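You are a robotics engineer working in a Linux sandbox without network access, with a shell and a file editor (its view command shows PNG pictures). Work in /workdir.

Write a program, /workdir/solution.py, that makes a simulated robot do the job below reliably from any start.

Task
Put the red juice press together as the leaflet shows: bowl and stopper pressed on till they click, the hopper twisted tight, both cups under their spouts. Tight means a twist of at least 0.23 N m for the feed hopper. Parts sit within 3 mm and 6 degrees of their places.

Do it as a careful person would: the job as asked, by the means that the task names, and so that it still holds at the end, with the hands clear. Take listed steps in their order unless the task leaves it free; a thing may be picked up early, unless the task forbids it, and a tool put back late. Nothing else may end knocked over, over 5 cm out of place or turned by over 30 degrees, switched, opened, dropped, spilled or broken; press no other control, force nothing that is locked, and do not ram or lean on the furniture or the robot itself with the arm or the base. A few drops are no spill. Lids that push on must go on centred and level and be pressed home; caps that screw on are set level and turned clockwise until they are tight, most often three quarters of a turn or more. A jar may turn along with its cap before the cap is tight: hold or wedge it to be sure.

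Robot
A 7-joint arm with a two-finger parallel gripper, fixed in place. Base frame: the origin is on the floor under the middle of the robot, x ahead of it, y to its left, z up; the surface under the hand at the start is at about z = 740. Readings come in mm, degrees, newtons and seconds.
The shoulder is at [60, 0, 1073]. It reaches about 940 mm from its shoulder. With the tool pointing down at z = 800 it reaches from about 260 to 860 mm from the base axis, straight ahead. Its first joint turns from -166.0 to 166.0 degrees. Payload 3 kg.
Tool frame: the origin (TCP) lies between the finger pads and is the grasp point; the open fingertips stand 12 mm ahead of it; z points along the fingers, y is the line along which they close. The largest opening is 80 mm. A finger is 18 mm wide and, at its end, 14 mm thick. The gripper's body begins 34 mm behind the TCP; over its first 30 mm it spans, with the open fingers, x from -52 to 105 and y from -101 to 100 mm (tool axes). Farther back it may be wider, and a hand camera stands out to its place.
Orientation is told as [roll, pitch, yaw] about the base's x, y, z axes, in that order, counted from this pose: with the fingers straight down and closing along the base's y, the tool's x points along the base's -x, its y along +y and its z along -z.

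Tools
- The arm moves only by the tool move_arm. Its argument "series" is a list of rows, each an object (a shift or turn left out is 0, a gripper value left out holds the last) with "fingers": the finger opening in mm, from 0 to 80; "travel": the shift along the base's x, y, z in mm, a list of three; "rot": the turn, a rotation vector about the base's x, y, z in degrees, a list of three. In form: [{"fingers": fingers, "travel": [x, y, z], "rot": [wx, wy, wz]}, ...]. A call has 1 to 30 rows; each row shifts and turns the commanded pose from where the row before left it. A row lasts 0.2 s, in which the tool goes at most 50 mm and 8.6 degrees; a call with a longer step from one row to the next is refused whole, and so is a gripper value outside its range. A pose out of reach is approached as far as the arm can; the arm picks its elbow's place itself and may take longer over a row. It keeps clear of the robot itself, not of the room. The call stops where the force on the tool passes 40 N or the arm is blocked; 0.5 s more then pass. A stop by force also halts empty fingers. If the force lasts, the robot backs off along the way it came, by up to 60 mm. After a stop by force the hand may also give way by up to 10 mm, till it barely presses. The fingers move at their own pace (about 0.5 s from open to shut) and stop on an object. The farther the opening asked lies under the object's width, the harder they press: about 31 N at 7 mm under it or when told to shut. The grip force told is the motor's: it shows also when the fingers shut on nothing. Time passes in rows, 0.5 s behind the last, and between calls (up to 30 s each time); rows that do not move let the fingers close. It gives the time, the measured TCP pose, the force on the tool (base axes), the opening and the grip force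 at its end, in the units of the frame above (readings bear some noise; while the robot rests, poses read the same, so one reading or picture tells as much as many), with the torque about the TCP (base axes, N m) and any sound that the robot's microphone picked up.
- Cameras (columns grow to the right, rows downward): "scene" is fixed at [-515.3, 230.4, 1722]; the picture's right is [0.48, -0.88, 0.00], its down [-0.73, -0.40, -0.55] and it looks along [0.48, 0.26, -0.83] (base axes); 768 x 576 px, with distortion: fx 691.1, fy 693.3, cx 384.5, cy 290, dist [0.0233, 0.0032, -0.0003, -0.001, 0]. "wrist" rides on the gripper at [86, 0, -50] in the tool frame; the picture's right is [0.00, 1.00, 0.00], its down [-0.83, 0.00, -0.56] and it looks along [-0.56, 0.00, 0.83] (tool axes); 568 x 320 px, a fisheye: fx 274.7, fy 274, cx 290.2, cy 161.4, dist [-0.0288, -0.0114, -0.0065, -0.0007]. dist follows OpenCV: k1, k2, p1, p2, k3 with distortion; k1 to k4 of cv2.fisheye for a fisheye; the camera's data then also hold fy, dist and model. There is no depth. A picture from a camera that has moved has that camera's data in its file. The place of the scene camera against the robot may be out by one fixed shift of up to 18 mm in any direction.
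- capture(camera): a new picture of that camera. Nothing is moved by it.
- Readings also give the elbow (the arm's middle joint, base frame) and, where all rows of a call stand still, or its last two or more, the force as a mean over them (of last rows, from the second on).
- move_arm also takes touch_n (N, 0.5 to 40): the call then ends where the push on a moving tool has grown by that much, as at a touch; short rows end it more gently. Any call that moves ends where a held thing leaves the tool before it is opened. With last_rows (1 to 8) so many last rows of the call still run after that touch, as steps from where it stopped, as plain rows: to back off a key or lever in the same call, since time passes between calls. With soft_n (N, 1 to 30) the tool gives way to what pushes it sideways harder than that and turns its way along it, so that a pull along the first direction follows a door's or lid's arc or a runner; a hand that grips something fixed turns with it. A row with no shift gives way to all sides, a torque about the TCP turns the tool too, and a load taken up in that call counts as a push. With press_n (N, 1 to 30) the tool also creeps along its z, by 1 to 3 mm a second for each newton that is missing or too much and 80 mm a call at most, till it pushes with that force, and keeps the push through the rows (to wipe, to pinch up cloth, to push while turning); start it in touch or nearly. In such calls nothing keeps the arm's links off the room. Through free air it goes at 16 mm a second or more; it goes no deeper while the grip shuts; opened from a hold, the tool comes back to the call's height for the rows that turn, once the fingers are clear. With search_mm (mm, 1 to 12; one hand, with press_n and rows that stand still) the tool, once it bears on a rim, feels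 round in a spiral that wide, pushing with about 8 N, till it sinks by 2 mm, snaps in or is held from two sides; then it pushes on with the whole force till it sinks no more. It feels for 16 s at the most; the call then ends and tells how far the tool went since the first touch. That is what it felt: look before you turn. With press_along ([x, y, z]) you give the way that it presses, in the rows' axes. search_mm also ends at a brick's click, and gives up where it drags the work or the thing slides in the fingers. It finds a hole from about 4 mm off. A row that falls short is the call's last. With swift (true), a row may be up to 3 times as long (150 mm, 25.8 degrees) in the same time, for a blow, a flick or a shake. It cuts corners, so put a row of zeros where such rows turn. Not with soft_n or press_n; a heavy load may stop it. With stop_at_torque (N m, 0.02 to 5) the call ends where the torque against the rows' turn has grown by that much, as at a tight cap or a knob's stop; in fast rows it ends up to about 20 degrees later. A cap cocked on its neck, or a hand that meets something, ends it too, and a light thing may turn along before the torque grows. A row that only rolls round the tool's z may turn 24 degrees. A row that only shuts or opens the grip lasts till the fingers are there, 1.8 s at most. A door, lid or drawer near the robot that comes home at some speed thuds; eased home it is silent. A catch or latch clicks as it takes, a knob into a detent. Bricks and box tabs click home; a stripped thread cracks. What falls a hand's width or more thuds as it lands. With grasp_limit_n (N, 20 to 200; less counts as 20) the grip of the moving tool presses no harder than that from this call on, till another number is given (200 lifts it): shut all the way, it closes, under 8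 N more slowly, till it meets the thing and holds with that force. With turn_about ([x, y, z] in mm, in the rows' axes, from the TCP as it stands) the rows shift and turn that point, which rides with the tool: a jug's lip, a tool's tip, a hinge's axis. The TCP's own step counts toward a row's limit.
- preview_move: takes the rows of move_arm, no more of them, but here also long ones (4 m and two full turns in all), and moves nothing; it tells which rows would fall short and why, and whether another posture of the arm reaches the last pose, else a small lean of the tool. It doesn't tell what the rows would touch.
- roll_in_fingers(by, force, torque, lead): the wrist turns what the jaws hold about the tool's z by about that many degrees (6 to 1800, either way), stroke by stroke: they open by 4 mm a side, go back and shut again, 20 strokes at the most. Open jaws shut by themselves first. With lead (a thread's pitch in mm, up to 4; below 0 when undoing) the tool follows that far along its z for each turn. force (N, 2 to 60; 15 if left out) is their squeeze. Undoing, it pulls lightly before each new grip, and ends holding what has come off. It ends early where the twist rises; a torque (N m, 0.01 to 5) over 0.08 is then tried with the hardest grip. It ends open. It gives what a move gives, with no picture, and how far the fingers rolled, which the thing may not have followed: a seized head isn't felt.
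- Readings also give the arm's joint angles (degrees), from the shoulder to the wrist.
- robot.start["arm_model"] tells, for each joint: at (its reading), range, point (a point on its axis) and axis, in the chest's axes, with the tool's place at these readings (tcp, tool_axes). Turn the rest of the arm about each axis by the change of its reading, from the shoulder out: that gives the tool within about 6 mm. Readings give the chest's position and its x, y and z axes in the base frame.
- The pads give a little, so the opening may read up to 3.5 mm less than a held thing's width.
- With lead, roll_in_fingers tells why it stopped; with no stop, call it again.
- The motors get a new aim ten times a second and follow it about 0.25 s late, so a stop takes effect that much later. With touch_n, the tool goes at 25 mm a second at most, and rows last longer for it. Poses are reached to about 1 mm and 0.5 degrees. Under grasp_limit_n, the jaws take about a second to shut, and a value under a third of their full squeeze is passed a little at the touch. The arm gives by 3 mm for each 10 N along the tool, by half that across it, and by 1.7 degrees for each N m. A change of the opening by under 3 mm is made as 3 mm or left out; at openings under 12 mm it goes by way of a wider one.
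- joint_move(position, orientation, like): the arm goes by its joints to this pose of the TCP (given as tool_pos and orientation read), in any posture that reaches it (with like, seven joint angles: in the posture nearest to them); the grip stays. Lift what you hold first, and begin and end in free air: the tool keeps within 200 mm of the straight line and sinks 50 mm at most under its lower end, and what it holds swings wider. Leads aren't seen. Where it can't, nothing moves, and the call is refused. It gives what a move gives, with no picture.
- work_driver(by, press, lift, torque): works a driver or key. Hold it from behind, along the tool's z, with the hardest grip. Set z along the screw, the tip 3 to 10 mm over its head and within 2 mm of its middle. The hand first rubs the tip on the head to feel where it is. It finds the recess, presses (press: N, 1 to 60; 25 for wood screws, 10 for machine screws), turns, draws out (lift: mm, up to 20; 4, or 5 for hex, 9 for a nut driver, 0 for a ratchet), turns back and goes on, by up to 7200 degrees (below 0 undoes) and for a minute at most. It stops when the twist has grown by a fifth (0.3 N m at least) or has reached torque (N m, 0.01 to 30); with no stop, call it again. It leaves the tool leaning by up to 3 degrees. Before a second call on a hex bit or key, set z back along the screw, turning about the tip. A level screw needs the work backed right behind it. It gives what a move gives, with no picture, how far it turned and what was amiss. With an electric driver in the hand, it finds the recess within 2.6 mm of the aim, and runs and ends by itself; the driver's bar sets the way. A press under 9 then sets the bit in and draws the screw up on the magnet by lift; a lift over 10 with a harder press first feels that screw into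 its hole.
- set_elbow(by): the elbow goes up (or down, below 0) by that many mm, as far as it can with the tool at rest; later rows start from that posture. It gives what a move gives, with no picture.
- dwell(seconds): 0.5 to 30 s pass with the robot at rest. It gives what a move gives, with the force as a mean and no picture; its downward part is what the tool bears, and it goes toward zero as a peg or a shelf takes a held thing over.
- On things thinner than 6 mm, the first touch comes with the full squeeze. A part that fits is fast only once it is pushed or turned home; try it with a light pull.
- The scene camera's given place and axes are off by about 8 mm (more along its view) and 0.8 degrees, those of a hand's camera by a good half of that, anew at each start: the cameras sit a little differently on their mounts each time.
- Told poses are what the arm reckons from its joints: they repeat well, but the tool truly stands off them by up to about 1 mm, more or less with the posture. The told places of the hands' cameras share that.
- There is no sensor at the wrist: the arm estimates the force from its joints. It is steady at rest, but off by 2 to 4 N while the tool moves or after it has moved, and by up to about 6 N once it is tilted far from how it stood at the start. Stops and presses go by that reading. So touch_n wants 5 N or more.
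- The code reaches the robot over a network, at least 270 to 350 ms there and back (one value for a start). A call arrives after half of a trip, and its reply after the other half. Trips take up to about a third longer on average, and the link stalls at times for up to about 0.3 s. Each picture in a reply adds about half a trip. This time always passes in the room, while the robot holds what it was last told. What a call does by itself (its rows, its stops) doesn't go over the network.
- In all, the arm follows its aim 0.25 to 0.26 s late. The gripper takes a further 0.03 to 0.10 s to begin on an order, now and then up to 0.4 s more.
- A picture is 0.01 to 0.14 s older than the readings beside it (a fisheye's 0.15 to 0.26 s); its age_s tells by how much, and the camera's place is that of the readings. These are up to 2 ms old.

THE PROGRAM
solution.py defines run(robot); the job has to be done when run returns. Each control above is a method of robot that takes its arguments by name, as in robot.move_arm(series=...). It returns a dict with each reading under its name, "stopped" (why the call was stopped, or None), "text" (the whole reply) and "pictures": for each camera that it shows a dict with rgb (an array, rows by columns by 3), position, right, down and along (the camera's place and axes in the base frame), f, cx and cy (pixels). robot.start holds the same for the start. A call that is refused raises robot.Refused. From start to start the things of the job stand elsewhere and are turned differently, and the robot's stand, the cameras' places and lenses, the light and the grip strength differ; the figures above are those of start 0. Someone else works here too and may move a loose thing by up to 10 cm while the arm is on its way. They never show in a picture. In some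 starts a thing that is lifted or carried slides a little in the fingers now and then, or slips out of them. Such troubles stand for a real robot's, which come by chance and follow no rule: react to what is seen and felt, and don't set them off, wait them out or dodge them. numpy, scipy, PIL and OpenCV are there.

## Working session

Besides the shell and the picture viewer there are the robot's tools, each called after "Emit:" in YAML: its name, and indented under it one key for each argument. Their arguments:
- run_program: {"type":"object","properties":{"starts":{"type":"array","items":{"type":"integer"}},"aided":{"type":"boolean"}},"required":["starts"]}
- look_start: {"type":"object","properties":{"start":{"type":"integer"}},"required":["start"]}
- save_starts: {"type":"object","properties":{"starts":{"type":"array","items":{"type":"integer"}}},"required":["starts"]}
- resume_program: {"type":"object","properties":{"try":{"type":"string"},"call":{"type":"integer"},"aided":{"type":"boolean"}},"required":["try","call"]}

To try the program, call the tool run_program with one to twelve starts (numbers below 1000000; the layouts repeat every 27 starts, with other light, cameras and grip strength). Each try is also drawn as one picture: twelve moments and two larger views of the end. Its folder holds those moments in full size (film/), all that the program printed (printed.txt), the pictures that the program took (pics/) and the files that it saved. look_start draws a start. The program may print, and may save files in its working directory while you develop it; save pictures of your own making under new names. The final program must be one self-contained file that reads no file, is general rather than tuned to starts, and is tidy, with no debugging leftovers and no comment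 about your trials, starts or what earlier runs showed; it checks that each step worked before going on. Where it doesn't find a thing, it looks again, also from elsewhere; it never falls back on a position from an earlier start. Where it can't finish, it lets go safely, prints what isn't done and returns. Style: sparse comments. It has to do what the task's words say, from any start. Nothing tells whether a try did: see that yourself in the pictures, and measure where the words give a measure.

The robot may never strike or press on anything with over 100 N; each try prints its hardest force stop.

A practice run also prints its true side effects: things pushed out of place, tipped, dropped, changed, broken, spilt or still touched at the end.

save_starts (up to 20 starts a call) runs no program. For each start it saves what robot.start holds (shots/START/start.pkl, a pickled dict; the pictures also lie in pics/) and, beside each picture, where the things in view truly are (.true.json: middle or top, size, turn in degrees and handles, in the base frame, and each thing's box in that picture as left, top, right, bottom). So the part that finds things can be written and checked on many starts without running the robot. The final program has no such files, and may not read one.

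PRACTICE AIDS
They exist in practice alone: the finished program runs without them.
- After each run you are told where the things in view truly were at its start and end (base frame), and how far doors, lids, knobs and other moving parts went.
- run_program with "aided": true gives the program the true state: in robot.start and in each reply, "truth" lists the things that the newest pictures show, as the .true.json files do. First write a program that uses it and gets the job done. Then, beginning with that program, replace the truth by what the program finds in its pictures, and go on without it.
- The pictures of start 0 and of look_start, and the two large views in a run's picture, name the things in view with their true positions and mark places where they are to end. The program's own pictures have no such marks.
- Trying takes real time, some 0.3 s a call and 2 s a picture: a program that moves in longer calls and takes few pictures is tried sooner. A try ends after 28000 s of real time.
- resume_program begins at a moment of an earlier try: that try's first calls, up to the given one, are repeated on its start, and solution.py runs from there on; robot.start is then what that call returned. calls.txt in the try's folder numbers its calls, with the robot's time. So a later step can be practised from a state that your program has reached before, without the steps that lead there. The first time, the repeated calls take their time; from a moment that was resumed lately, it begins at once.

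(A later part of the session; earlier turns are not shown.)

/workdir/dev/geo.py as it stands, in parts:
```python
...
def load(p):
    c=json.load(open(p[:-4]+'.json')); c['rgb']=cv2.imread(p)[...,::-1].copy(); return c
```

```bash
cd /workdir; cat dev/vis.py; cat dev/dims.py; cat dev/geo.py
```

```text
import numpy as np, cv2
from scipy.spatial.transform import Rotation as Rot
def unit(v): return v/(np.linalg.norm(v,axis=-1,keepdims=True)+1e-12)
def turn(w): return Rot.from_rotvec(np.asarray(w,float),degrees=True).as_matrix()
def rz(a): return turn([0,0,a])
class View:
    def __init__(s,pic,mount=None):
        s.pic=pic; s.rgb=pic['rgb']; s.h,s.w=s.rgb.shape[:2]
        u,_,v=np.linalg.svd(np.array([pic['right'],pic['down'],pic['along']],float)); s.A0=u@v
        s.o0=np.array(pic['position'],float); s.mount=np.zeros(6) if mount is None else mount
        s.fish=pic['model']=='fisheye'
        lum=np.log(cv2.GaussianBlur(s.rgb.astype(np.float32),(0,0),0.7)+25)
        s.gx=cv2.Scharr(lum,-1,1,0)/32; s.gy=cv2.Scharr(lum,-1,0,1)/32
        s.free=np.zeros((s.h,s.w),np.uint8); s.free[2:-2,2:-2]=1
        if s.fish:
            y,x=np.mgrid[:s.h,:s.w]; s.free[np.hypot(x-s.w/2,y-s.h/2)>272]=0
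            s.free[243:,80:190]=0; s.free[243:,380:490]=0
    @property
    def o(s): return s.o0+s.mount[:3]@s.A0
    @property
    def A(s): return turn(s.mount[3:]).T@s.A0
    def pixel(s,q):
        c=s.pic; d=c['dist']
        if s.fish:
            r=np.hypot(q[...,0],q[...,1])+1e-9; t=np.minimum(np.arctan2(r,q[...,2]),1.4); t2=t*t
            k=t*(1+t2*(d[0]+t2*(d[1]+t2*(d[2]+t2*d[3]))))/r; x,y=q[...,0]*k,q[...,1]*k
        else:
            z=np.maximum(q[...,2],1); x,y=q[...,0]/z,q[...,1]/z; r2=np.minimum(x*x+y*y,2); k=1+r2*(d[0]+r2*(d[1]+r2*d[4]))
            x,y=x*k+2*d[2]*x*y+d[3]*(r2+2*x*x),y*k+d[2]*(r2+2*y*y)+2*d[3]*x*y
        return np.stack([c['f']*x+c['cx'],c['fy']*y+c['cy']],-1)
    def project(s,P): return s.pixel((P-s.o)@s.A.T)
    def at(s,im,uv):
        uv=uv.astype(np.float32).reshape(-1,uv.shape[-2],2)
        return cv2.remap(im,uv[...,0],uv[...,1],cv2.INTER_LINEAR)
class Shape:
    def __init__(s,lathes,boxes=(),clear=False,step=3.0):
        s.lathes=[(np.array(l[0],float),np.array([*l[1],0.])) if isinstance(l,tuple) else (np.array(l,float),np.zeros(3)) for l in lathes]
        s.boxes=[(np.array(c,float),np.array(h,float),rz(a)) for c,h,a in boxes]
        s.clear=clear; s.step=step; s.masks=[]; P=[];T=[];I=[]; s.cones=[]
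        for k,(pr,c) in enumerate(s.lathes):
            m=np.zeros((600,300),np.uint8); full=np.where(pr[:,:1]==0,pr-[5,0],pr)
            cv2.fillPoly(m,[np.round((full*4+[0,40])*8).astype(np.int32)],1,shift=3); s.masks.append(cv2.erode(m,np.ones((5,5),np.uint8)))
            for i,(r,z) in enumerate(pr):
                a,b=unit(pr[i]-pr[i-1]),unit(pr[(i+1)%len(pr)]-pr[i])
                if r>0 and a@b<0.88:
                    t=np.linspace(0,2*np.pi,int(max(16,2*np.pi*r/step)),endpoint=False)
                    P.append(c+np.c_[r*np.cos(t),r*np.sin(t),z+0*t]); T.append(np.c_[-np.sin(t),np.cos(t),0*t]); I.append(np.full(len(t),k*100+i))
                q=pr[(i+1)%len(pr)]
                if q[1]>z+1 and min(r,q[0])>0: s.cones.append((r,z,*q,c,k*100+50+i))
        for k,(c,h,R) in enumerate(s.boxes):
            for a in range(3):
                t=np.arange(-h[a]+1.5,h[a]-1,step)
                for i in (-1,1):
                    for j in (-1,1):
                        p=np.zeros((len(t),3)); p[:,a]=t; p[:,a-1]=i*h[a-1]; p[:,a-2]=j*h[a-2]
                        P.append(c+p@R.T); T.append(np.tile(R[:,a],(len(t),1))); I.append(np.full(len(t),1000+k*100+a*4+i+1+(j+1)//2))
        s.P,s.T,s.I=np.vstack(P),np.vstack(T),np.concatenate(I)
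    def solid(s,X):
        out=np.zeros(X.shape[:-1],bool)
        for k,((pr,c),m) in enumerate(zip(s.lathes,s.masks)):
            if s.clear and k==0: continue
            r=np.minimum(np.hypot(X[...,0]-c[0],X[...,1]-c[1])*4+.5,299).astype(int); z=np.clip(X[...,2]*4+40.5,0,599).astype(int)
            out|=m[z,r]>0
        for c,h,R in s.boxes: out|=(np.abs((X-c)@R)<h-0.5).all(-1)
        return out
    def edges(s,eye):
        P,T,I=[s.P],[s.T],[s.I]
        for r0,z0,r1,z1,c,i in s.cones:
            e=eye-c; k=(r0+(r1-r0)*(e[2]-z0)/(z1-z0))/(np.hypot(e[0],e[1])+1e-9)
            if abs(k)<1:
                n=int(np.hypot(r1-r0,z1-z0)/s.step)+1; t=((np.arange(n)+.5)/n)[:,None]
                for a in np.arctan2(e[1],e[0])+np.arccos(k)*np.array([-1,1]):
                    a0,a1=np.array([r0*np.cos(a),r0*np.sin(a),z0]),np.array([r1*np.cos(a),r1*np.sin(a),z1])
                    P.append(c+a0+t*(a1-a0)); T.append(np.tile(unit(a1-a0),(n,1))); I.append(np.full(n,i))
        P,T,I=np.vstack(P),np.vstack(T),np.concatenate(I)
        ok=~s.solid(P[:,None]+unit(eye-P)[:,None]*np.r_[0.8:12:1,12:130:2.][:,None]).any(1)
        return P[ok],T[ok],I[ok]
def profiles(v,shape,p,R,reach):
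    L,T,I=shape.edges((v.o-p)@R); X=p+L@R.T; A,o=v.A,v.o
    q=(X-o)@A.T; uv=v.pixel(q)
    D=np.stack([v.pixel(q+0.1*e)-uv for e in np.eye(3)],-1)*10
    t=np.einsum('nij,nj->ni',D,T@R.T@A.T); n=unit(t[:,::-1]*[1,-1])
    ok=v.at(v.free,uv)[0]>0
    L,I,X,q,uv,D,n=[a[ok] for a in (L,I,X,q,uv,D,n)]
    if len(L)<3: return None
    g=np.einsum('ni,nij->nj',n,D); G=g@A
    J=np.c_[G,np.radians(np.cross(X-p,G)),-g,np.radians(np.cross(g,q))]
    d=np.arange(-reach,reach+.01,0.5); S=uv[:,None]+n[:,None]*d[:,None]
    gx,gy=v.at(v.gx,S),v.at(v.gy,S); nx,ny=n[:,0,None,None],n[:,1,None,None]
    e=np.sqrt(((gx*nx+gy*ny)**2).mean(-1)); c=np.sqrt(((gx*ny-gy*nx)**2).mean(-1))
    return dict(J=J,e=e,c=c,uv=uv,n=n,I=I,L=L,G=G@R)
def peaks(e,c,reach):
    a,b,z=e[:,:-2],e[:,1:-1],e[:,2:]
    w=np.where((b>=a)&(b>z),np.maximum(b-c[:,1:-1],0),0); w=w*w/(w*w+0.02**2)
    pos=(np.arange(1,e.shape[1]-1)+np.clip(0.5*(a-z)/(a-2*b+z-1e-9),-.5,.5))*0.5-reach
    return pos,w
def match(pos,w,off,sig):
    k=w*np.exp(-0.5*((pos-off[:,None])/sig)**2); j=k.argmax(1); i=np.arange(len(j))
    return pos[i,j],k[i,j]
def draw(v,shape,p,R,im=None,k=3):
    f=profiles(v,shape,p,R,3)
    im=cv2.resize(np.clip(v.rgb[...,::-1]*1.4,0,255).astype(np.uint8),None,fx=k,fy=k,interpolation=cv2.INTER_CUBIC) if im is None else im
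    if f:
        pos,w=peaks(f['e'],f['c'],3); _,m=match(pos,w,np.zeros(len(pos)),1.)
        for u,q in zip(f['uv'],m): cv2.circle(im,tuple(np.round(((u+.5)*k-.5)*8).astype(int)),8,(0,255,0) if q>0.3 else (255,0,255),-1,cv2.LINE_AA,3)
    return im
import sys,glob; sys.path.insert(0,'/workdir/dev')
from vis import *
from geo import load
cal=np.load('dev/cal0.npy')
def V(run,*ns): return [View(load(f'runs/{run:03d}_start0/pics/{n:03d}_wrist.png'),cal) for n in ns]
def ring(r0,r1,z0,z1): return [(r1,z0),(r1,z1),(r0,z1),(r0,z0)]
def pol(r,a,z): return (r*np.cos(np.radians(a)),r*np.sin(np.radians(a)),z)
M={
'motor':([[(0,8),(67,8),(63,70),(55.5,98),(0,98)],[(0,98),(11,98),(11,100),(5.5,100),(5.5,128),(0,128)],(ring(27,31.8,14,19),(-68,-82)),(ring(27,31.8,14,19),(68,-82))],[((0,-27,5),(111.6,99.6,3),0)],(64,515,740),0,V(6,20,24,29,35)+V(5,61,64,66,71)),
'pulp':([[(0,0),(26,0),(28,72),(25.5,72),(23.5,3),(0,3)]],[],(472,318,748),0,V(5,27,29,31,17,22,36,41)),
'juice':([[(0,0),(26,0),(28,72),(25.5,72),(23.5,3),(0,3)]],[],(-143,318,748),0,V(6,56,61,66)),
'cage':([ring(46,51,58,68),ring(46,51,0,5)],[(pol(48.5,a,31.5),(1.5,5,26.5),a) for a in (0,90,180,270)],(-259,378,748),67,V(6,71,75,80,85,66)),
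'strainer':([[(12,0),(32,0),(32,4),(42,64),(45,64),(45,74),(39,74),(39,64),(29,4),(12,4)]],[],(460,453,748),0,V(5,17,19,22,31,36,41,12)),
'auger':([[(0,0),(22,0),(27,15),(27,30),(20,45),(12,56),(6.5,56),(6.5,72),(0,72)]],[],(308,397,748),0,V(5,36,39,41,46)+V(6,4,9)),
'pusher':([[(0,0),(19,0),(19,58),(29,58),(29,62),(13,62),(13,80),(0,80)]],[],(273,516,748),0,V(6,4,9,14,20)+V(5,41,36)),
'stopper':([[(0,0),(5.5,0),(5.5,8),(9.3,8),(9.3,22),(0,22)]],[],(-109,535,748),0,V(6,41,46,51)+V(5,76)),
'hopper':([[(60,0),(60,14),(24,14),(24,66),(28,73),(25,74),(20,66),(20,10),(56,10),(56,0)]],[],(459,622,747),0,V(5,4,7,9,12,22,17)),
'bowl':([[(11.5,0),(55.5,0),(55.5,82),(52.5,82),(52.5,4),(11.5,4)],(ring(5.8,8.5,16,25),pol(78,-130,0)[:2])],[(pol(73,-130,9.5),(19,10,6.5),-130),(pol(73,-50,10),(19,11,6),-50)],(-354.7,582.5,748),87.5,V(6,90,94,99,104,109,114)),
}
def search(views,shape,p,R,sd,reach,rng=np.random.default_rng(0)):
    F=[f for f in (profiles(v,shape,p,R,reach) for v in views) if f]
    J,e,c=[np.vstack([f[k] for f in F]) for k in 'Jec']; J=J[:,:6]; pos,w=peaks(e,c,reach)
    d=np.arange(-reach,reach+.01,.5); x=np.zeros(6); sd=np.array(sd,float); spread=sd.copy()
    for sig in (2.5,2,1.5,1,.8):
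        tab=(w[:,None,:]*np.exp(-.5*((pos[:,None,:]-d[:,None])/sig)**2)).max(2)
        C=x+rng.normal(size=(1500,6))*spread; k=np.clip(np.rint((C@J.T+reach)*2),0,len(d)-1).astype(int)
        sc=tab[np.arange(len(J)),k].mean(1); top=C[np.argsort(-sc)[:20]]; x=top[0]; spread=top.std(0)*1.2
    for it in range(10):
        t,k=match(pos,w,J@x,1.0); x=np.linalg.solve(J.T@(J*k[:,None])+np.diag(1/(sd+1e-4)**2),J.T@(k*t))
    return p+x[:3],turn(x[3:])@R,k.mean()
if __name__=='__main__':
  for name in sys.argv[1:]:
    la,bo,p,yaw,views=M[name]; sh=Shape(la,bo,clear=name in('juice','bowl'),step=1.0 if name=='stopper' else 2.5); p=np.array(p,float); R=rz(yaw)
    sd=[2,2,0,0,0,1 if bo else 0]
    if name=='hopper': sd=[3,3,2,3,3,0]; R=turn([-6,-5,0])
    if name=='bowl': sd=[4,4,0,0,0,3]
    for reach in (12,6,4): p,R,s=search(views,sh,p,R,sd,reach); sd=np.array(sd)*.6
    print(name,p.round(2),Rot.from_matrix(R).as_euler('xyz',degrees=True).round(1),round(s,2))
    F=[f for f in (profiles(v,sh,p,R,5) for v in views) if f]
    e,c,L,G=[np.vstack([f[k] for f in F]) for k in 'ecLG']; I=np.concatenate([f['I'] for f in F]); pos,w=peaks(e,c,5)
    for i in np.unique(I):
        m=I==i
        if m.sum()<12: continue
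        if i<1000:
            cen=sh.lathes[i//100][1]; rad=unit((L[m]-cen)*[1,1,0]); J=np.c_[(G[m]*rad).sum(1),G[m][:,2]]
            if i%100>=50: J[:,1]=0
            if cen.any(): J=np.c_[J,G[m][:,:2]]
            ref=sh.lathes[i//100][0][i%50]
        else: J=G[m]; ref=L[m].mean(0).round(1)
        x=np.zeros(J.shape[1])
        for sig in (2.5,2,1.5,1,1,1,.7,.7):
            t,k=match(pos[m],w[m],J@x,sig); x=np.linalg.solve(J.T@(J*k[:,None])+np.eye(len(x))*.3,J.T@(k*t))
        print('   ',i,ref,'n',m.sum(),'d',x.round(1),'q',k.mean().round(2))
    t=[]
    for v in views[:6]:
        im=draw(v,sh,p,R); u=(v.project(p+[0,0,10 if name=='stopper' else 35])*3).astype(int); hw=100 if name=='stopper' else 380 if name in('motor','bowl','cage') else 280
        t.append(cv2.resize(cv2.getRectSubPix(im,(2*hw,2*hw),(float(u[0]),float(u[1])))[::-1,::-1],(600,600)))
    while len(t)%3: t.append(t[0]*0)
    cv2.imwrite(f'dev/d_{name}.png',np.vstack([np.hstack(t[i:i+3]) for i in range(0,len(t),3)]))
import numpy as np, cv2, json, pickle
from scipy.spatial.transform import Rotation as Rot
R0=np.diag([-1.,1,-1])
def axes(c):
    M=np.array([c['right'],c['down'],c['along']],float)
    u,_,v=np.linalg.svd(M); return u@v
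def K(c): return np.array([[c['f'],0,c['cx']],[0,c.get('fy',c['f']),c['cy']],[0,0,1.]])
def project(c,P):
    P=np.asarray(P,float); q=(P.reshape(-1,3)-np.array(c['position']))@axes(c).T
    d=np.array(c['dist'],float)
    if c['model']=='fisheye':
        r=np.hypot(q[:,0],q[:,1])+1e-9; t=np.arctan2(r,q[:,2]); t2=t*t
        s=t*(1+t2*(d[0]+t2*(d[1]+t2*(d[2]+t2*d[3]))))/r
        x,y=q[:,0]*s,q[:,1]*s
    else:
        x,y=q[:,0]/q[:,2],q[:,1]/q[:,2]; r2=x*x+y*y; k=1+r2*(d[0]+r2*(d[1]+r2*d[4]))
        x,y=x*k+2*d[2]*x*y+d[3]*(r2+2*x*x),y*k+d[2]*(r2+2*y*y)+2*d[3]*x*y
    return np.stack([c['f']*x+c['cx'],c['fy']*y+c['cy']],-1).reshape(P.shape[:-1]+(2,))
def rays(c,uv):
    uv=np.asarray(uv,float); p=uv.reshape(-1,1,2); d=np.array(c['dist'],float)
    n=(cv2.fisheye.undistortPoints(p,K(c),d) if c['model']=='fisheye' else cv2.undistortPoints(p,K(c),d)).reshape(-1,2)
    v=np.c_[n,np.ones(len(n))]@axes(c); v/=np.linalg.norm(v,axis=1)[:,None]
    return v.reshape(uv.shape[:-1]+(3,))
def onz(c,uv,z):
    v=rays(c,uv); o=np.array(c['position']); return o+v*((z-o[2])/v[...,2])[...,None]
def load(p):
    c=json.load(open(p[:-4]+'.json')); c['rgb']=cv2.imread(p)[...,::-1].copy(); return c
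```

View /workdir/start0/pics/000_scene.png

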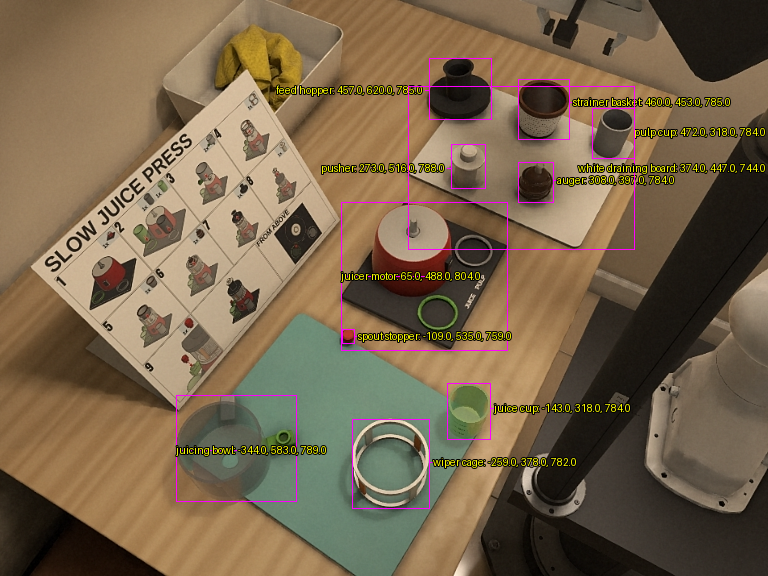

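```bash
cd /workdir; cat solution.py; cat dev/survey.py; cat runs/009_start0/printed.txt | cut -c1-260 | tail -50; cat shots/0/pics/000_scene.true.json | head -c 2500
```

```text
import sys,time,os
sys.path.insert(0,'/workdir/dev')
from mv import *
import pickle
np.set_printoptions(suppress=True,precision=2)
def run(robot):
    print(robot.start.keys())
    a=Arm2(robot); kin=Kin(pickle.load(open('/workdir/shots/0/start.pkl','rb')))
    ax=np.array([65,515.4]); my=0.45
    def over(p,z,yaw,f=None):
        if z>a.p[2]: a.z(z)
        a.go([*p,a.p[2]],down(yaw),fingers=f)
        if z<a.p[2]: a.z(z)
    over((-258.7,378.8),880,130,50); a.z(812); a.grip(75); a.z(1000); a.cap('wrist','cage')
    over(ax,1000,90); a.cap('wrist','cage'); a.z(920,step=10,touch_n=6); a.z(900,step=2,touch_n=6); a.cap('wrist','cage'); a.grip(50); a.z(1000); a.cap('wrist','cage')
    over((459.9,452.7),900,50,35); a.z(818); a.grip(60); a.z(1010); a.cap('wrist','strainer')
    over(ax,1010,90); a.cap('wrist','strainer'); a.z(925,step=10,touch_n=6); a.z(900,step=2,touch_n=6); a.cap('wrist','strainer'); a.grip(35); a.z(1000); a.cap('wrist','strainer')
    over((308,397),900,60,35); a.z(817); a.grip(0); a.z(1000); a.cap('wrist','auger')
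    over(ax,1000,90); a.cap('wrist','auger'); a.z(950,step=10,touch_n=6); a.z(900,step=2,touch_n=6); a.cap('wrist','auger'); a.grip(30); a.z(1000); a.cap('wrist','auger')
    over((457.3,623),900,0,80); Rt=Rot.from_euler('x',-7.7,degrees=True).as_matrix(); p0=np.array([457.3,615,747.2])
    a.go(p0+Rt@[0,0,120],Rt@down(0)); a.go(p0+Rt@[0,0,54]); a.grip(0); a.z(1000); a.go(a.p,down(0)); a.cap('wrist','hopper')
    over(ax,1000,130); a.cap('wrist','hopper'); a.z(955,step=2,touch_n=6); a.cap('wrist','hopper'); a.cap('scene')
    for i in range(6):
        r=a.rows([{'rot':[0,0,-4]}]*6,press_n=8,stop_at_torque=0.3); a.cap('wrist','hopper','bowl')
        if r['stopped']: print(r['text']); break
import json,pickle,numpy as np,cv2
for s in range(40):
    d=pickle.load(open(f'shots/{s}/start.pkl','rb'))
    t=json.load(open(f'shots/{s}/pics/000_scene.true.json'))['things']
    print(s,'tcp',d['tool_pos'],'cam',d['pictures']['scene']['position'] if 'pictures' in d else d['scene']['position'])
    print('   ',' | '.join(f"{x['name'].split()[-1][:6] if 'cup' not in x['name'] else x['name'][:5]} {int(x['centre'][0])},{int(x['centre'][1])},{int(x['centre'][2])} y{int(x['yaw'])} t{x['tilt']}" for x in t))
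for k in range(3):
    ims=[cv2.resize(cv2.imread(f'shots/{s}/pics/000_scene.png'),(640,480),interpolation=cv2.INTER_AREA) for s in range(9*k,9*k+9)]
    for i,im in enumerate(ims): cv2.putText(im,str(9*k+i),(5,25),0,0.9,(255,255,255),2)
    cv2.imwrite(f'dev/sheet{k}.png',np.vstack([np.hstack(ims[i*3:i*3+3]) for i in range(3)]))
30 go [308. 397. 900.] {} -> [307.8, 396.1, 898.8] [0.2, 0.2, 59.7] F [-0.2, 0.9, 1.6] [-0.14, 0.04, 0.12] 35.0 0.0 |  {}
31 go [308. 397. 817.] {} -> [307.4, 396.5, 816.0] [0.2, 0.2, 59.7] F [-0.4, 1.3, 0.5] [-0.1, -0.11, 0.19] 35.0 0.1 |  {}
32 grip 0 -> [306.9, 396.4, 816.8] [0.1, 0.1, 59.7] F [-0.5, 0.8, 1.6] [-0.05, 0.04, 0.1] 13.6 30.8 |  {}
33 go [ 308.  397. 1000.] {} -> [307.4, 395.8, 998.7] [0.1, 0.2, 59.7] F [0.8, 0.7, -2.7] [-0.21, 0.04, -0.1] 13.6 30.6 |  {}
      {'name': 'auger', 'centre': [307.0, 397.0, 967.0], 'size': [60.0, 60.0, 72.0], 'yaw': 94.0, 'tilt': 1, 'foot_top_z': [930.0, 1003.0]}
35 go [  65.   515.4 1000. ] {} -> [66.5, 514.1, 999.8] [0.2, 0.1, 89.6] F [0.0, 2.2, -0.8] [-0.28, 0.02, -0.06] 13.6 31.1 |  {}
      {'name': 'auger', 'centre': [67.0, 515.0, 967.0], 'size': [60.0, 60.0, 72.0], 'yaw': 124.0, 'tilt': 1, 'foot_top_z': [931.0, 1004.0]}
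37 go [ 65.  515.4 950. ] {'touch_n': 6} -> [64.9, 514.9, 949.1] [0.2, 0.1, 89.6] F [1.1, 1.9, -0.1] [-0.1, -0.02, 0.09] 13.6 31.0 |  {}
38 go [ 65.  515.4 900. ] {'touch_n': 6} -> [64.6, 514.2, 920.1] [0.2, 0.1, 89.6] F [1.5, 0.6, 1.2] [-0.16, -0.02, 0.16] 13.6 30.9 | stopped in row 18: the force on the tool changed by as much  {}
      {'name': 'auger', 'centre': [65.0, 515.0, 888.0], 'size': [60.0, 60.0, 72.0], 'yaw': 124.0, 'tilt': 0, 'foot_top_z': [851.0, 924.0]}
40 grip 30 -> [64.6, 514.3, 920.1] [0.2, 0.1, 89.6] F [1.3, 1.4, 0.7] [-0.18, 0.01, 0.17] 29.6 0.0 |  {}
41 go [  64.6  514.2 1000. ] {} -> [65.7, 514.4, 1000.5] [0.1, 0.0, 89.6] F [0.3, 1.3, -1.0] [-0.23, 0.04, -0.17] 29.6 0.0 |  {}
      {'name': 'auger', 'centre': [65.0, 515.0, 887.0], 'size': [60.0, 60.0, 72.0], 'yaw': 124.0, 'tilt': 0, 'foot_top_z': [851.0, 923.0]}
43 go [ 457.3  623.  1000. ] {} -> [457.8, 623.0, 999.5] [-0.2, 0.2, -0.1] F [-0.3, 1.1, 0.2] [-0.26, -0.05, 0.11] 79.9 0.1 |  {}
44 go [457.3 623.  900. ] {} -> [458.7, 623.5, 900.4] [-0.1, 0.1, 0.0] F [-0.3, 0.7, 0.2] [-0.13, -0.11, 0.12] 79.9 0.0 |  {}
45 go [457.3 631.1 866.1] {} -> [457.9, 632.0, 868.2] [-7.6, -0.1, 0.1] F [1.1, 2.2, 0.2] [-0.24, 0.11, -0.14] 79.9 0.1 |  {}
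46 go [457.3 622.2 800.7] {} -> [457.9, 622.9, 800.9] [-7.6, 0.1, 0.1] F [-0.1, 2.4, 1.5] [-0.18, -0.01, 0.05] 79.9 0.0 |  {}
47 grip 0 -> [457.7, 622.5, 800.6] [-7.6, 0.1, 0.1] F [0.1, 2.3, 1.1] [-0.21, 0.0, 0.03] 48.3 30.3 |  {}
48 go [ 457.3  622.2 1000. ] {} -> [457.7, 622.1, 999.6] [-7.9, 0.1, 0.1] F [0.9, 2.3, -1.4] [-0.19, 0.09, 0.06] 48.3 30.8 |  {}
49 go [ 457.3  622.2 1000. ] {} -> [457.6, 622.8, 1000.1] [-0.1, 0.0, 0.2] F [0.7, 1.4, -0.9] [-0.23, 0.01, 0.08] 48.3 30.8 |  {}
      {'name': 'feed hopper', 'centre': [457.0, 623.0, 984.0], 'size': [121.0, 121.0, 74.0], 'yaw': -53.0, 'tilt': 0, 'foot_top_z': [947.0, 1021.0]}
51 go [  65.   515.4 1000. ] {} -> [65.3, 514.9, 999.9] [-0.4, 0.0, 130.0] F [1.5, 2.1, -0.2] [-0.15, 0.1, -0.06] 48.3 30.9 |  {}
      {'name': 'feed hopper', 'centre': [66.0, 515.0, 984.0], 'size': [121.0, 121.0, 74.0], 'yaw': 76.0, 'tilt': 0, 'foot_top_z': [947.0, 1021.0]}
53 go [ 65.  515.4 955. ] {'touch_n': 6} -> [66.3, 515.8, 973.6] [-0.2, -0.1, 129.9] F [0.0, 0.9, 2.8] [-0.22, 0.07, 0.15] 48.3 31.2 | stopped in row 16: the force on the tool changed by as much  {}
      {'name': 'feed hopper', 'centre': [67.0, 515.0, 958.0], 'size': [121.0, 121.0, 74.0], 'yaw': 76.0, 'tilt': 0, 'foot_top_z': [920.0, 995.0]}
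56 rows {'rot': [0, 0, -4]} x6 {'press_n': 8, 'stop_at_torque': 0.3} -> [65.5, 516.0, 967.1] [-0.1, 0.0, 106.1] F [-1.2, 2.1, 6.0] [-0.19, 0.05, 0.12] 48.3 30.7 |  {'heard': 'pop'}
      {'name': 'juicing bowl', 'centre': [66.0, 504.0, 879.0], 'size': [137.0, 135.0, 82.0], 'yaw': -1.0, 'tilt': 0, 'foot_top_z': [838.0, 920.0]}
      {'name': 'feed hopper', 'centre': [66.0, 515.0, 951.0], 'size': [121.0, 121.0, 74.0], 'yaw': 52.0, 'tilt': 0, 'foot_top_z': [914.0, 988.0]}
58 rows {'rot': [0, 0, -4]} x6 {'press_n': 8, 'stop_at_torque': 0.3} -> [65.7, 516.2, 966.6] [-0.1, 0.0, 82.0] F [-1.8, 1.5, 6.6] [-0.18, 0.08, 0.18] 48.3 30.8 |  {}
      {'name': 'juicing bowl', 'centre': [66.0, 504.0, 879.0], 'size': [137.0, 135.0, 82.0], 'yaw': -1.0, 'tilt': 0, 'foot_top_z': [838.0, 920.0]}
      {'name': 'feed hopper', 'centre': [66.0, 515.0, 950.0], 'size': [121.0, 121.0, 74.0], 'yaw': 28.0, 'tilt': 0, 'foot_top_z': [913.0, 987.0]}
60 rows {'rot': [0, 0, -4]} x6 {'press_n': 8, 'stop_at_torque': 0.3} -> [65.8, 516.1, 965.7] [-0.1, -0.1, 57.8] F [-0.5, -1.9, 6.8] [-0.13, 0.07, 0.01] 48.3 31.3 |  {}
      {'name': 'juicing bowl', 'centre': [66.0, 504.0, 879.0], 'size': [137.0, 135.0, 82.0], 'yaw': -1.0, 'tilt': 0, 'foot_top_z': [838.0, 920.0]}
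      {'name': 'feed hopper', 'centre': [66.0, 515.0, 950.0], 'size': [121.0, 121.0, 74.0], 'yaw': 4.0, 'tilt': 0, 'foot_top_z': [913.0, 987.0]}
62 rows {'rot': [0, 0, -4]} x6 {'press_n': 8, 'stop_at_torque': 0.3} -> [65.9, 515.9, 964.9] [-0.1, -0.1, 34.8] F [-0.2, 1.1, 1.2] [-0.1, 0.04, 0.08] 48.3 31.2 | stopped in row 6: the torque grew by the amount asked; the c {}
      {'name': 'juicing bowl', 'centre': [66.0, 504.0, 879.0], 'size': [137.0, 135.0, 82.0], 'yaw': -1.0, 'tilt': 0, 'foot_top_z': [838.0, 920.0]}
      {'name': 'feed hopper', 'centre': [66.0, 516.0, 949.0], 'size': [121.0, 121.0, 74.0], 'yaw': -19.0, 'tilt': 0, 'foot_top_z': [912.0, 986.0]}
time: 178.2
tool_pos: [65.9, 515.9, 964.9]
orientation: [-0.1, -0.1, 34.8]
ft_force: [-0.2, 1.1, 1.2]
torque: [-0.1, 0.04, 0.08]
opening: 48.3
grasp_force: 31.2
joint angles: [90.2, 2.8, -0.9, 132.1, -0.2, 45.1, 54.8]
elbow: [61.0, 98.0, 1384.9]
joints allow a turn about the tool's z of: [60.0, -260.0]
chest position: [0.0, 0.0, 1073.0]
chest axes: [[1.0, 0.0, 0.0], [0.0, 1.0, 0.0], [0.0, 0.0, 1.0]]
stopped in row 6: the torque grew by the amount asked; the commanded pose is now the measured one
{"time_s": 0.0, "things": [{"name": "juicer motor", "centre": [65.0, 488.0, 804.0], "size": [224.0, 200.0, 129.0], "yaw": 0.0, "tilt": 0, "foot_top_z": [740.0, 869.0], "box": [341, 202, 507, 350]}, {"name": "juice cup", "centre": [-143.0, 318.0, 784.0], "size": [58.0, 58.0, 72.0], "yaw": -90.0, "tilt": 0, "foot_top_z": [748.0, 820.0], "box": [447, 383, 490, 439]}, {"name": "pulp cup", "centre": [472.0, 318.0, 784.0], "size": [58.0, 58.0, 72.0], "yaw": 161.0, "tilt": 0, "foot_top_z": [748.0, 820.0], "box": [592, 108, 634, 158]}, {"name": "wiper cage", "centre": [-259.0, 378.0, 782.0], "size": [102.0, 102.0, 68.0], "yaw": 67.0, "tilt":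 0, "foot_top_z": [748.0, 816.0], "box": [352, 419, 429, 508]}, {"name": "strainer basket", "centre": [460.0, 453.0, 785.0], "size": [91.0, 91.0, 74.0], "yaw": -175.0, "tilt": 0, "foot_top_z": [748.0, 822.0], "box": [518, 79, 569, 139]}, {"name": "auger", "centre": [308.0, 397.0, 784.0], "size": [60.0, 60.0, 72.0], "yaw": 94.0, "tilt": 0, "foot_top_z": [748.0, 820.0], "box": [518, 162, 553, 202]}, {"name": "pusher", "centre": [273.0, 516.0, 788.0], "size": [59.0, 59.0, 80.0], "yaw": -91.0, "tilt": 0, "foot_top_z": [748.0, 828.0], "box": [451, 144, 485, 188]}, {"name": "juicing bowl", "centre": [-344.0, 583.0, 789.0], "size": [137.0, 135.0, 82.0], "yaw": 87.0, "tilt": 0, "foot_top_z": [748.0, 830.0], "box": [176, 395, 296, 501]}, {"name": "feed hopper", "centre": [457.0, 620.0, 785.0], "size": [121.0, 121.0, 74.0], "yaw": -53.0, "tilt": 8, "foot_top_z": [737.0, 833.0], "box": [429, 58, 491, 119]}, {"name": "spout stopper", "centre": [-109.0, 535.0, 759.0], "size": [19.0, 19.0, 22.0], "yaw": 116.0, "tilt": 0, "foot_top_z": [748.0, 770.0], "box": [342, 329, 354, 343]}, {"name": "white draining board", "centre": [374.0, 447.0, 744.0], "size": [280.0, 340.0, 8.0], "yaw": -2.0, "tilt": 0, "foot_top_z": [740.0, 748.0], "box": [408, 86, 634, 249]}]}
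```

View /workdir/dev/sheet0.png

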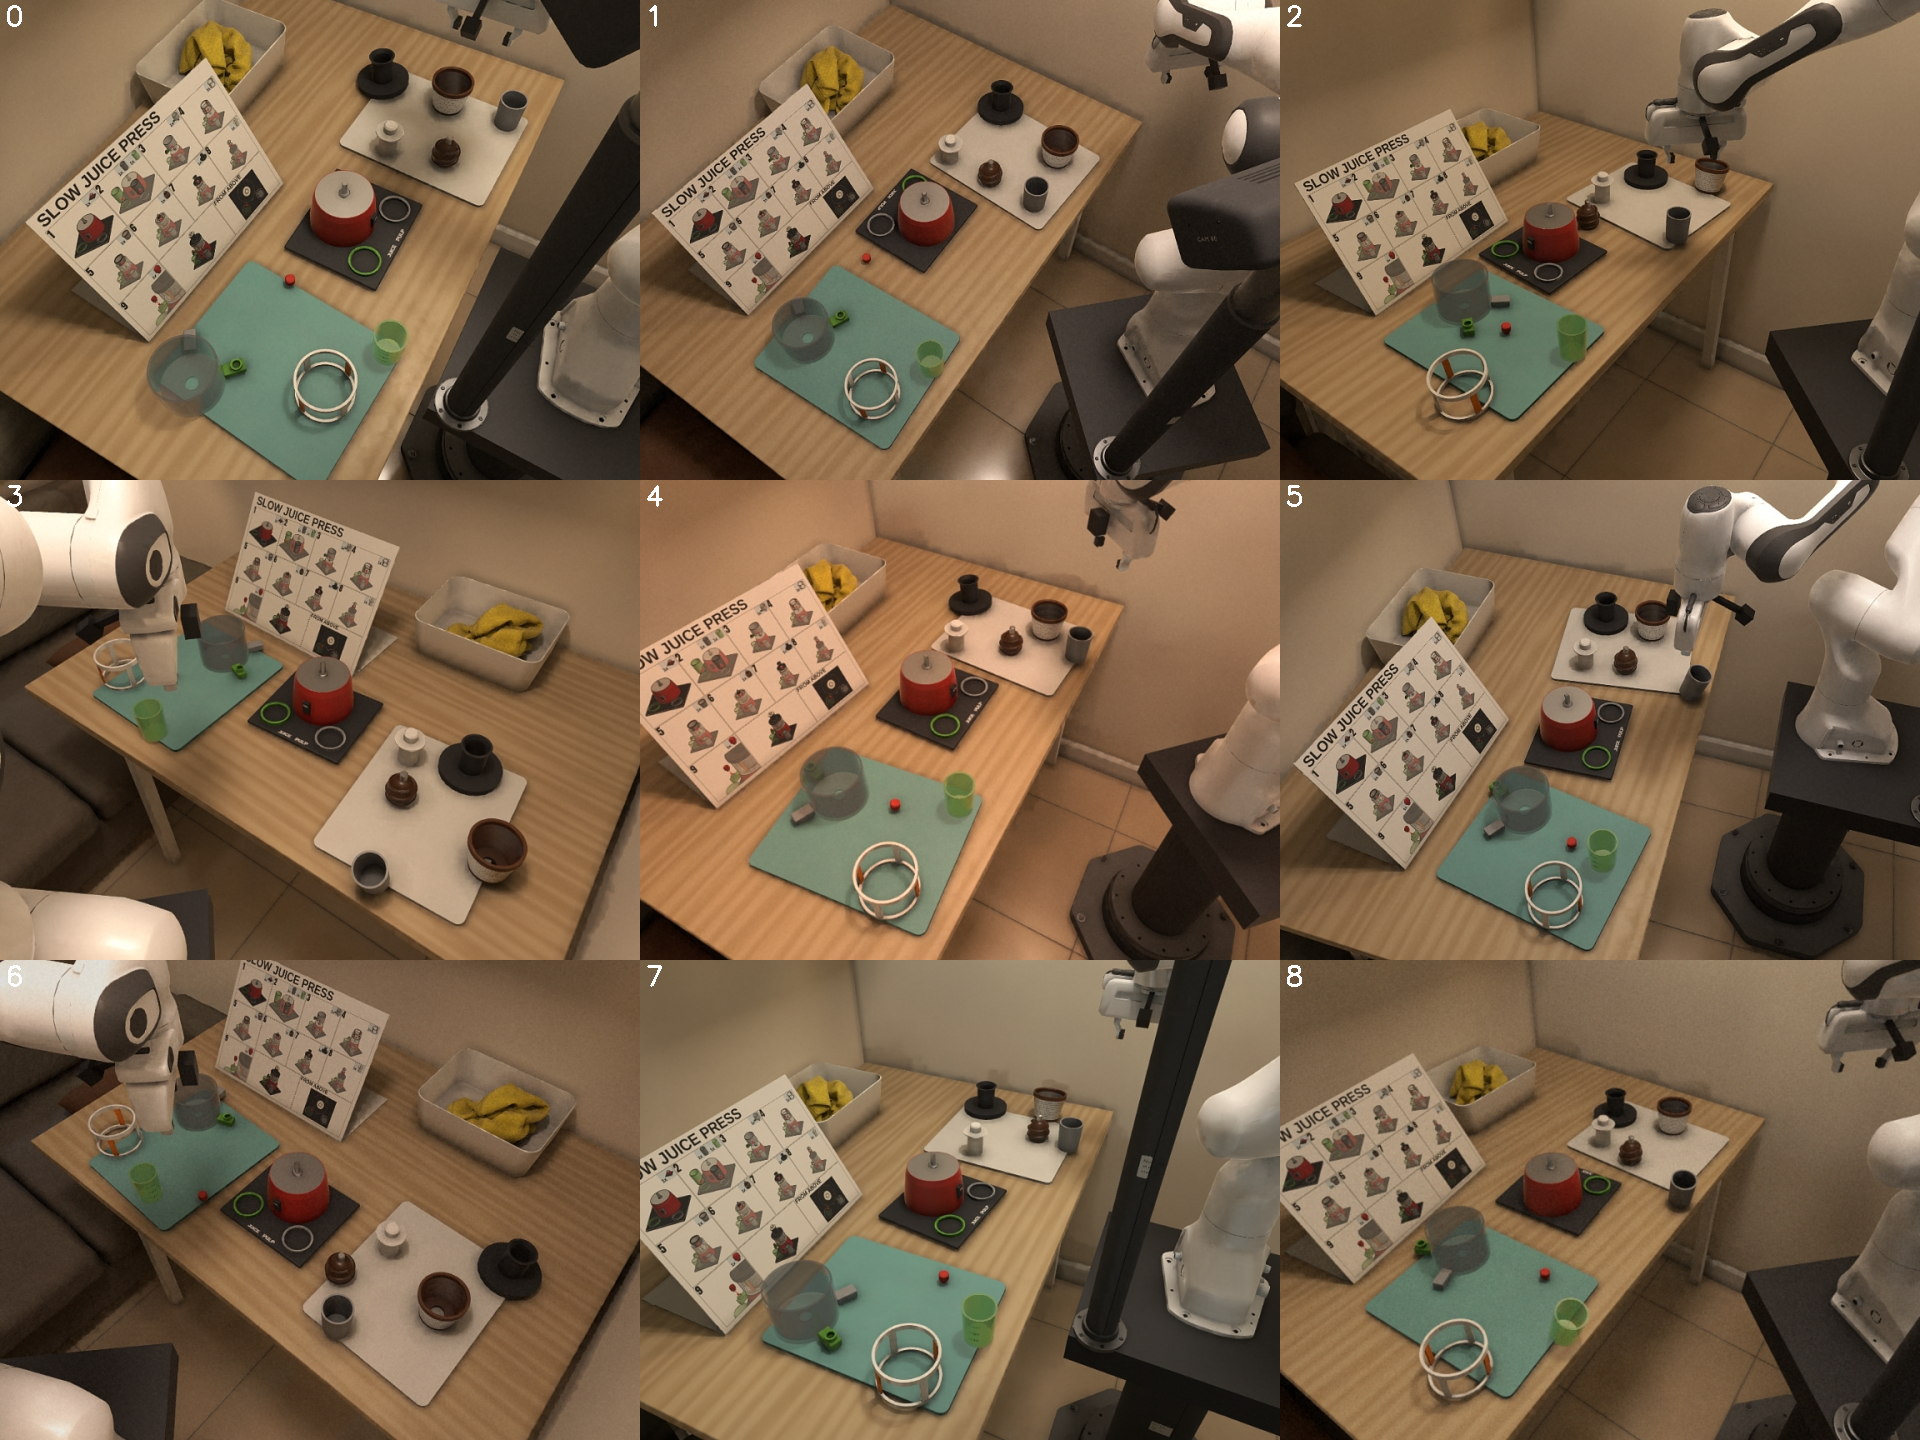

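```bash
cd /workdir; cat > dev/survey2.py <<'E'
import json,pickle,numpy as np
short={'juicer motor':'mot','juice cup':'jc','pulp cup':'pc','wiper cage':'cg','strainer basket':'st','auger':'au','pusher':'pu','juicing bowl':'bw','feed hopper':'hp','spout stopper':'sp','white draining board':'WB'}
for s in range(27):
    d=pickle.load(open(f'shots/{s}/start.pkl','rb'))
    t=json.load(open(f'shots/{s}/pics/000_scene.true.json'))['things']
    cam=d['scene']['position']
    o=[]
    for x in t:
        if x['name'] not in short: continue
        c=x['centre']; n=short[x['name']]
        o.append(f"{n} {np.degrees(np.arctan2(c[1],c[0]-60)):.0f}/{np.hypot(c[0]-60,c[1]):.0f}"+(f" y{x['yaw']:.0f}" if n in('mot','WB','bw') else '')+(f" t{x['tilt']}" if x['tilt']>1 else ''))
    print(s,'cam',np.round(cam).astype(int).tolist(),'|'.join(o))
E
python3 dev/survey2.py; python3 -c "
import pickle
d=pickle.load(open('/workdir/shots/0/start.pkl','rb')); print(d.keys()); print(d['arm_model'])
for s in range(0,40,3):
    d=pickle.load(open(f'/workdir/shots/{s}/start.pkl','rb')); print(s,d['tool_pos'],d['orientation'],d['joint angles'],d['chest position'],d['wrist']['rgb'].shape,d['scene']['rgb'].shape,d['wrist']['f'])
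"
```

```text
dict_keys(['stopped', 'text', 'time', 'tool_pos', 'orientation', 'ft_force', 'torque', 'opening', 'grasp_force', 'joint angles', 'elbow', 'chest position', 'chest axes', 'pictures', 'arm_model'])
{'at': [55.31, -10.25, 0.2, 131.68, 0.03, 58.57, 55.49], 'range': [[-164.0, 164.0], [-99.0, 99.0], [-164.0, 164.0], [6.0, 174.0], [-164.0, 164.0], [-33.0, 179.0], [-209.0, 119.0]], 'point': [[60.0, 0.0, 0.0], [60.0, 0.0, 0.0], [28.0, -46.2, 311.0], [74.0, 20.7, 325.6], [284.0, 326.1, 195.8], [284.0, 326.1, 195.8], [333.8, 398.6, 88.8]], 'axis': [[0.0, 0.0, 1.0], [-0.8223, 0.5691, 0.0], [-0.1013, -0.1463, 0.984], [-0.8242, 0.5663, -0.0006], [0.4835, 0.7031, -0.5215], [-0.824, 0.5666, -0.0001], [0.0001, -0.0001, -1.0]], 'slides': [False, False, False, False, False, False, False], 'tcp': [333.8, 398.6, -11.2], 'tool_axes': [[-1.0, 0.0001, -0.0001], [0.0001, 1.0, -0.0001], [0.0001, -0.0001, -1.0]]}Traceback (most recent call last):
  File "/workdir/dev/survey2.py", line 6, in <module>
    cam=d['scene']['position']
        ~^^^^^^^^^
KeyError: 'scene'
Traceback (most recent call last):
  File "<string>", line 5, in <module>
    d=pickle.load(open(f'/workdir/shots/{s}/start.pkl','rb')); print(s,d['tool_pos'],d['orientation'],d['joint angles'],d['chest position'],d['wrist']['rgb'].shape,d['scene']['rgb'].shape,d['wrist']['f'])
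                                                                                                                                            ~^^^^^^^^^
KeyError: 'wrist'
```

```bash
cd /workdir; sed -i "s/cam=d\['scene'\]\['position'\]/cam=(d['pictures'] if 'pictures' in d else d)['scene']['position']/" dev/survey2.py; python3 dev/survey2.py; python3 -c "
import pickle
for s in range(0,40,3):
    d=pickle.load(open(f'/workdir/shots/{s}/start.pkl','rb')); p=d.get('pictures',d); print(s,d['tool_pos'],d['orientation'],d['joint angles'],d['chest position'],p['wrist']['rgb'].shape,p['scene']['rgb'].shape,p['wrist']['f'])
"
```

```text
0 cam [-515, 230, 1722] mot 89/488 y0|jc 123/377|pc 38/520|cg 130/495|st 49/604|au 58/468|pu 68/558|bw 125/709 y87|hp 57/736 t8|sp 108/561|WB 55/546 y-2
1 cam [-391, 514, 2010] mot 50/607 y135|jc 87/490|pc 25/423|cg 91/610|st 10/514|au 30/544|pu 32/656|bw 79/743 y61|hp 15/725 t7|sp 63/665
2 cam [-694, 720, 1627] mot 56/769 y-139|jc 80/623|pc 36/540|cg 88/820 t8|st 14/676 t9|au 43/747|pu 36/787|bw 72/850 y-44|hp 24/798|sp 76/757|WB 29/704 y-52
3 cam [267, -235, 1590] mot 59/675 y-42|jc 89/579|pc 25/408 t20|cg 95/775|st 17/596|au 36/572|pu 40/654|bw 78/812 y63|hp 31/717|sp 87/746
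4 cam [723, 371, 1565] mot -40/621 y-135|jc -13/524|pc -76/460|cg 0/668|st -76/572|au -64/578|pu -56/684|bw -16/766 y73|hp -68/799 t7|sp -13/644|WB -67/602 y-138
5 cam [269, 1055, 1876] mot 19/569 y-87|jc 50/621|pc -3/317 t16|cg 52/742|st -23/508|au -6/501|pu -3/598|bw 35/727 y108|hp -20/635|sp 45/657|WB -14/533 y-82
6 cam [388, -198, 1678] mot 56/595 y-45|jc 86/556|pc 28/455|cg 94/721|st 21/629|au 38/528|pu 35/639|bw 80/808 y103|hp 22/808 t5|sp 74/552
7 cam [-766, 174, 1459] mot 93/556 y-7|jc 133/479|pc 49/478|cg 136/609|st 46/639 t9|au 54/549|pu 71/604|bw 123/747 y19|hp 57/753|sp 118/515|WB 62/599 y-1
8 cam [-426, 620, 1519] mot 54/683 y50|jc 88/583 t16|pc 41/431 t11|cg 91/764|st 20/649|au 36/613|pu 36/711|bw 73/816 y-156|hp 27/788|sp 76/628
9 cam [-408, 720, 1531] mot 63/659 y-40|jc 93/596|pc 52/461|cg 93/757|st 21/514|au 46/562|pu 45/658|bw 82/852 y-66|hp 33/783 t6|sp 79/706|WB 36/588 y-53
10 cam [-308, 929, 1530] mot 59/628 y-42|jc 90/579|pc 43/388 t16|cg 89/839|st 16/544|au 38/552|pu 40/683|bw 76/790 y72|hp 23/766 t5|sp 75/593|WB 30/579 y-50
11 cam [-524, 632, 1525] mot 72/613 y40|jc 101/678|pc 49/346 t20|cg 99/835|st 25/511|au 49/460|pu 52/635|bw 89/850 y-55|hp 33/641|sp 96/735|WB 41/528 y-46
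12 cam [-25, 923, 1630] mot 49/730 y-43|jc 73/567|pc 26/596|cg 80/729|st 14/660|au 35/649|pu 36/761|bw 71/854 y-6|hp 26/853|sp 89/788|WB 26/701 y-46
13 cam [-332, 553, 1564] mot 54/667 y-48|jc 78/564|pc 35/457|cg 87/757|st 23/569|au 35/602|pu 35/705|bw 72/838 y-126|hp 23/806 t6|sp 66/764|WB 28/639 y-45
14 cam [-398, 468, 1415] mot 51/641 y-138|jc 71/536|pc 31/482|cg 83/658|st 19/594|au 35/601|pu 34/713|bw 77/829 y-56|hp 20/793|sp 69/725|WB 25/653 y-42
15 cam [-448, 863, 1449] mot 65/608 y-46|jc 97/654|pc 44/662|cg 99/788|st 15/498 t9|au 29/475|pu 43/587|bw 81/782 y17|hp 25/612|sp 92/612|WB 36/519 y-45
16 cam [251, 154, 1905] mot 52/561 y-46|jc 81/433 t14|pc 21/370 t14|cg 89/617|st 10/569|au 31/507|pu 29/642|bw 79/768 y-151|hp 18/764 t6|sp 67/669|WB 21/576 y-45
17 cam [696, 351, 1618] mot -42/557 y136|jc -20/484|pc -67/407 t14|cg -1/667 t8|st -82/657|au -67/518|pu -60/678|bw -15/784 y-122|hp -70/804|sp -32/715 t180
18 cam [-577, 1004, 1690] mot 56/609 y24|jc 90/626|pc 19/504 t18|cg 90/784|st 24/683|au 33/658|pu 35/748|bw 74/802 y147|hp 25/834|sp 83/743|WB 25/675 y-44
19 cam [-329, 676, 1608] mot 56/648 y-37|jc 89/563|pc 37/395 t19|cg 94/738 t8|st 18/589|au 37/575|pu 37/703|bw 74/720 y137|hp 23/720|sp 80/652|WB 28/596 y-46
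20 cam [-623, 708, 1819] mot 56/611 y-40|jc 93/591|pc 35/367|cg 98/704 t8|st 9/529|au 36/477|pu 40/644|bw 78/728 y61|hp 17/683|sp 81/619|WB 25/544 y-43
21 cam [-331, 711, 1487] mot 56/675 y136|jc 91/543 t14|pc 25/433|cg 82/629|st 17/570|au 38/491|pu 36/626|bw 78/765 y-45|hp 21/746|sp 71/665|WB 28/591 y-42
22 cam [-233, 678, 1685] mot 61/596 y-130|jc 92/598|pc 39/464|cg 91/726|st 17/551|au 40/550|pu 40/633|bw 80/825 y-158|hp 26/754 t6|sp 97/810|WB 32/576 y-49
23 cam [-354, 608, 1534] mot 50/634 y54|jc 76/452 t17|pc 21/495|cg 84/753|st 12/611|au 33/511|pu 24/579|bw 68/728 y-142|hp 17/782 t6|sp 66/604|WB 23/610 y-43
24 cam [-281, 575, 1712] mot 59/656 y-46|jc 82/577|pc 23/548|cg 89/745|st 27/647|au 37/601|pu 43/717|bw 79/871 y-66|hp 31/788|sp 71/743
25 cam [-711, 794, 1590] mot 51/649 y145|jc 92/599|pc 32/433 t17|cg 80/825|st 17/620|au 6/657 t10|pu 32/687|bw 70/745 y151|hp 20/800 t6|sp 75/574
26 cam [-444, 751, 1391] mot 55/562 y37|jc 85/570|pc 30/433|cg 94/710|st 19/609|au 31/542|pu 35/672|bw 71/749 y34|hp 25/753|sp 88/796
0 [334.0, 398.6, 1061.8] [0.0, 0.0, 0.0] [55.3, -10.3, 0.2, 131.7, 0.0, 58.6, 55.5] [0.0, 0.0, 1073.0] (320, 568, 3) (576, 768, 3) 274.7
3 [164.0, 409.3, 1069.4] [0.0, 0.0, -0.1] [74.4, -21.6, 1.3, 141.6, 0.5, 59.9, 75.5] [0.0, 0.2, 1073.0] (320, 568, 3) (576, 768, 3) 274.7
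6 [219.6, 433.2, 1111.1] [0.0, 0.0, 0.0] [69.4, -16.5, 0.4, 130.6, 0.1, 65.8, 69.6] [-0.1, 0.0, 1072.9] (320, 568, 3) (576, 768, 3) 274.7
9 [341.6, 443.4, 1056.0] [0.0, 0.0, 0.0] [57.5, -2.9, 0.1, 124.3, 0.0, 58.6, 57.6] [-0.1, 0.1, 1072.9] (320, 568, 3) (576, 768, 3) 274.7
12 [496.4, 218.7, 1084.3] [0.0, 0.0, 0.0] [24.9, -10.7, 1.7, 128.7, 0.4, 61.9, 26.3] [0.1, 0.1, 1073.0] (320, 568, 3) (576, 768, 3) 274.7
15 [346.4, 339.7, 1070.9] [0.1, 0.0, 0.1] [49.8, -17.7, 0.1, 137.8, 0.1, 59.8, 49.7] [-0.2, 0.1, 1073.0] (320, 568, 3) (576, 768, 3) 274.7
18 [444.1, 43.9, 1034.4] [0.1, 0.0, 0.0] [6.3, -25.9, 0.1, 150.8, 0.1, 55.1, 6.4] [0.1, -0.1, 1072.8] (320, 568, 3) (576, 768, 3) 274.7
21 [388.9, 153.8, 1056.1] [0.0, 0.0, 0.0] [23.5, -32.1, 1.5, 152.2, 1.0, 59.9, 24.3] [0.2, -0.2, 1073.0] (320, 568, 3) (576, 768, 3) 274.7
24 [428.5, -55.8, 1093.0] [0.0, 0.0, 0.0] [-7.3, -32.3, -1.2, 146.8, -0.7, 65.5, -8.0] [0.1, 0.1, 1072.9] (320, 568, 3) (576, 768, 3) 274.7
27 [487.1, 236.6, 1023.9] [0.0, 0.0, 0.0] [28.9, -6.9, 0.1, 134.0, 0.0, 52.9, 29.0] [0.0, -0.1, 1073.0] (320, 568, 3) (576, 768, 3) 274.7
30 [383.5, 407.6, 1035.9] [0.0, 0.0, 0.0] [50.7, -2.4, 0.8, 126.8, 0.0, 55.5, 51.6] [0.1, 0.0, 1072.8] (320, 568, 3) (576, 768, 3) 274.7
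33 [251.4, 447.9, 1107.1] [0.0, 0.0, 0.0] [66.6, -11.9, 0.2, 126.6, 0.0, 65.3, 66.8] [-0.1, -0.1, 1072.9] (320, 568, 3) (576, 768, 3) 274.7
36 [343.7, 171.0, 1119.9] [0.1, 0.0, -0.1] [28.0, -41.5, 2.5, 149.1, 1.8, 72.4, 29.4] [-0.1, -0.2, 1073.0] (320, 568, 3) (576, 768, 3) 274.7
39 [296.2, 475.0, 1096.8] [0.0, 0.0, 0.0] [61.4, -4.0, 2.1, 119.4, 0.2, 64.6, 63.4] [0.1, 0.1, 1072.8] (320, 568, 3) (576, 768, 3) 274.7
```

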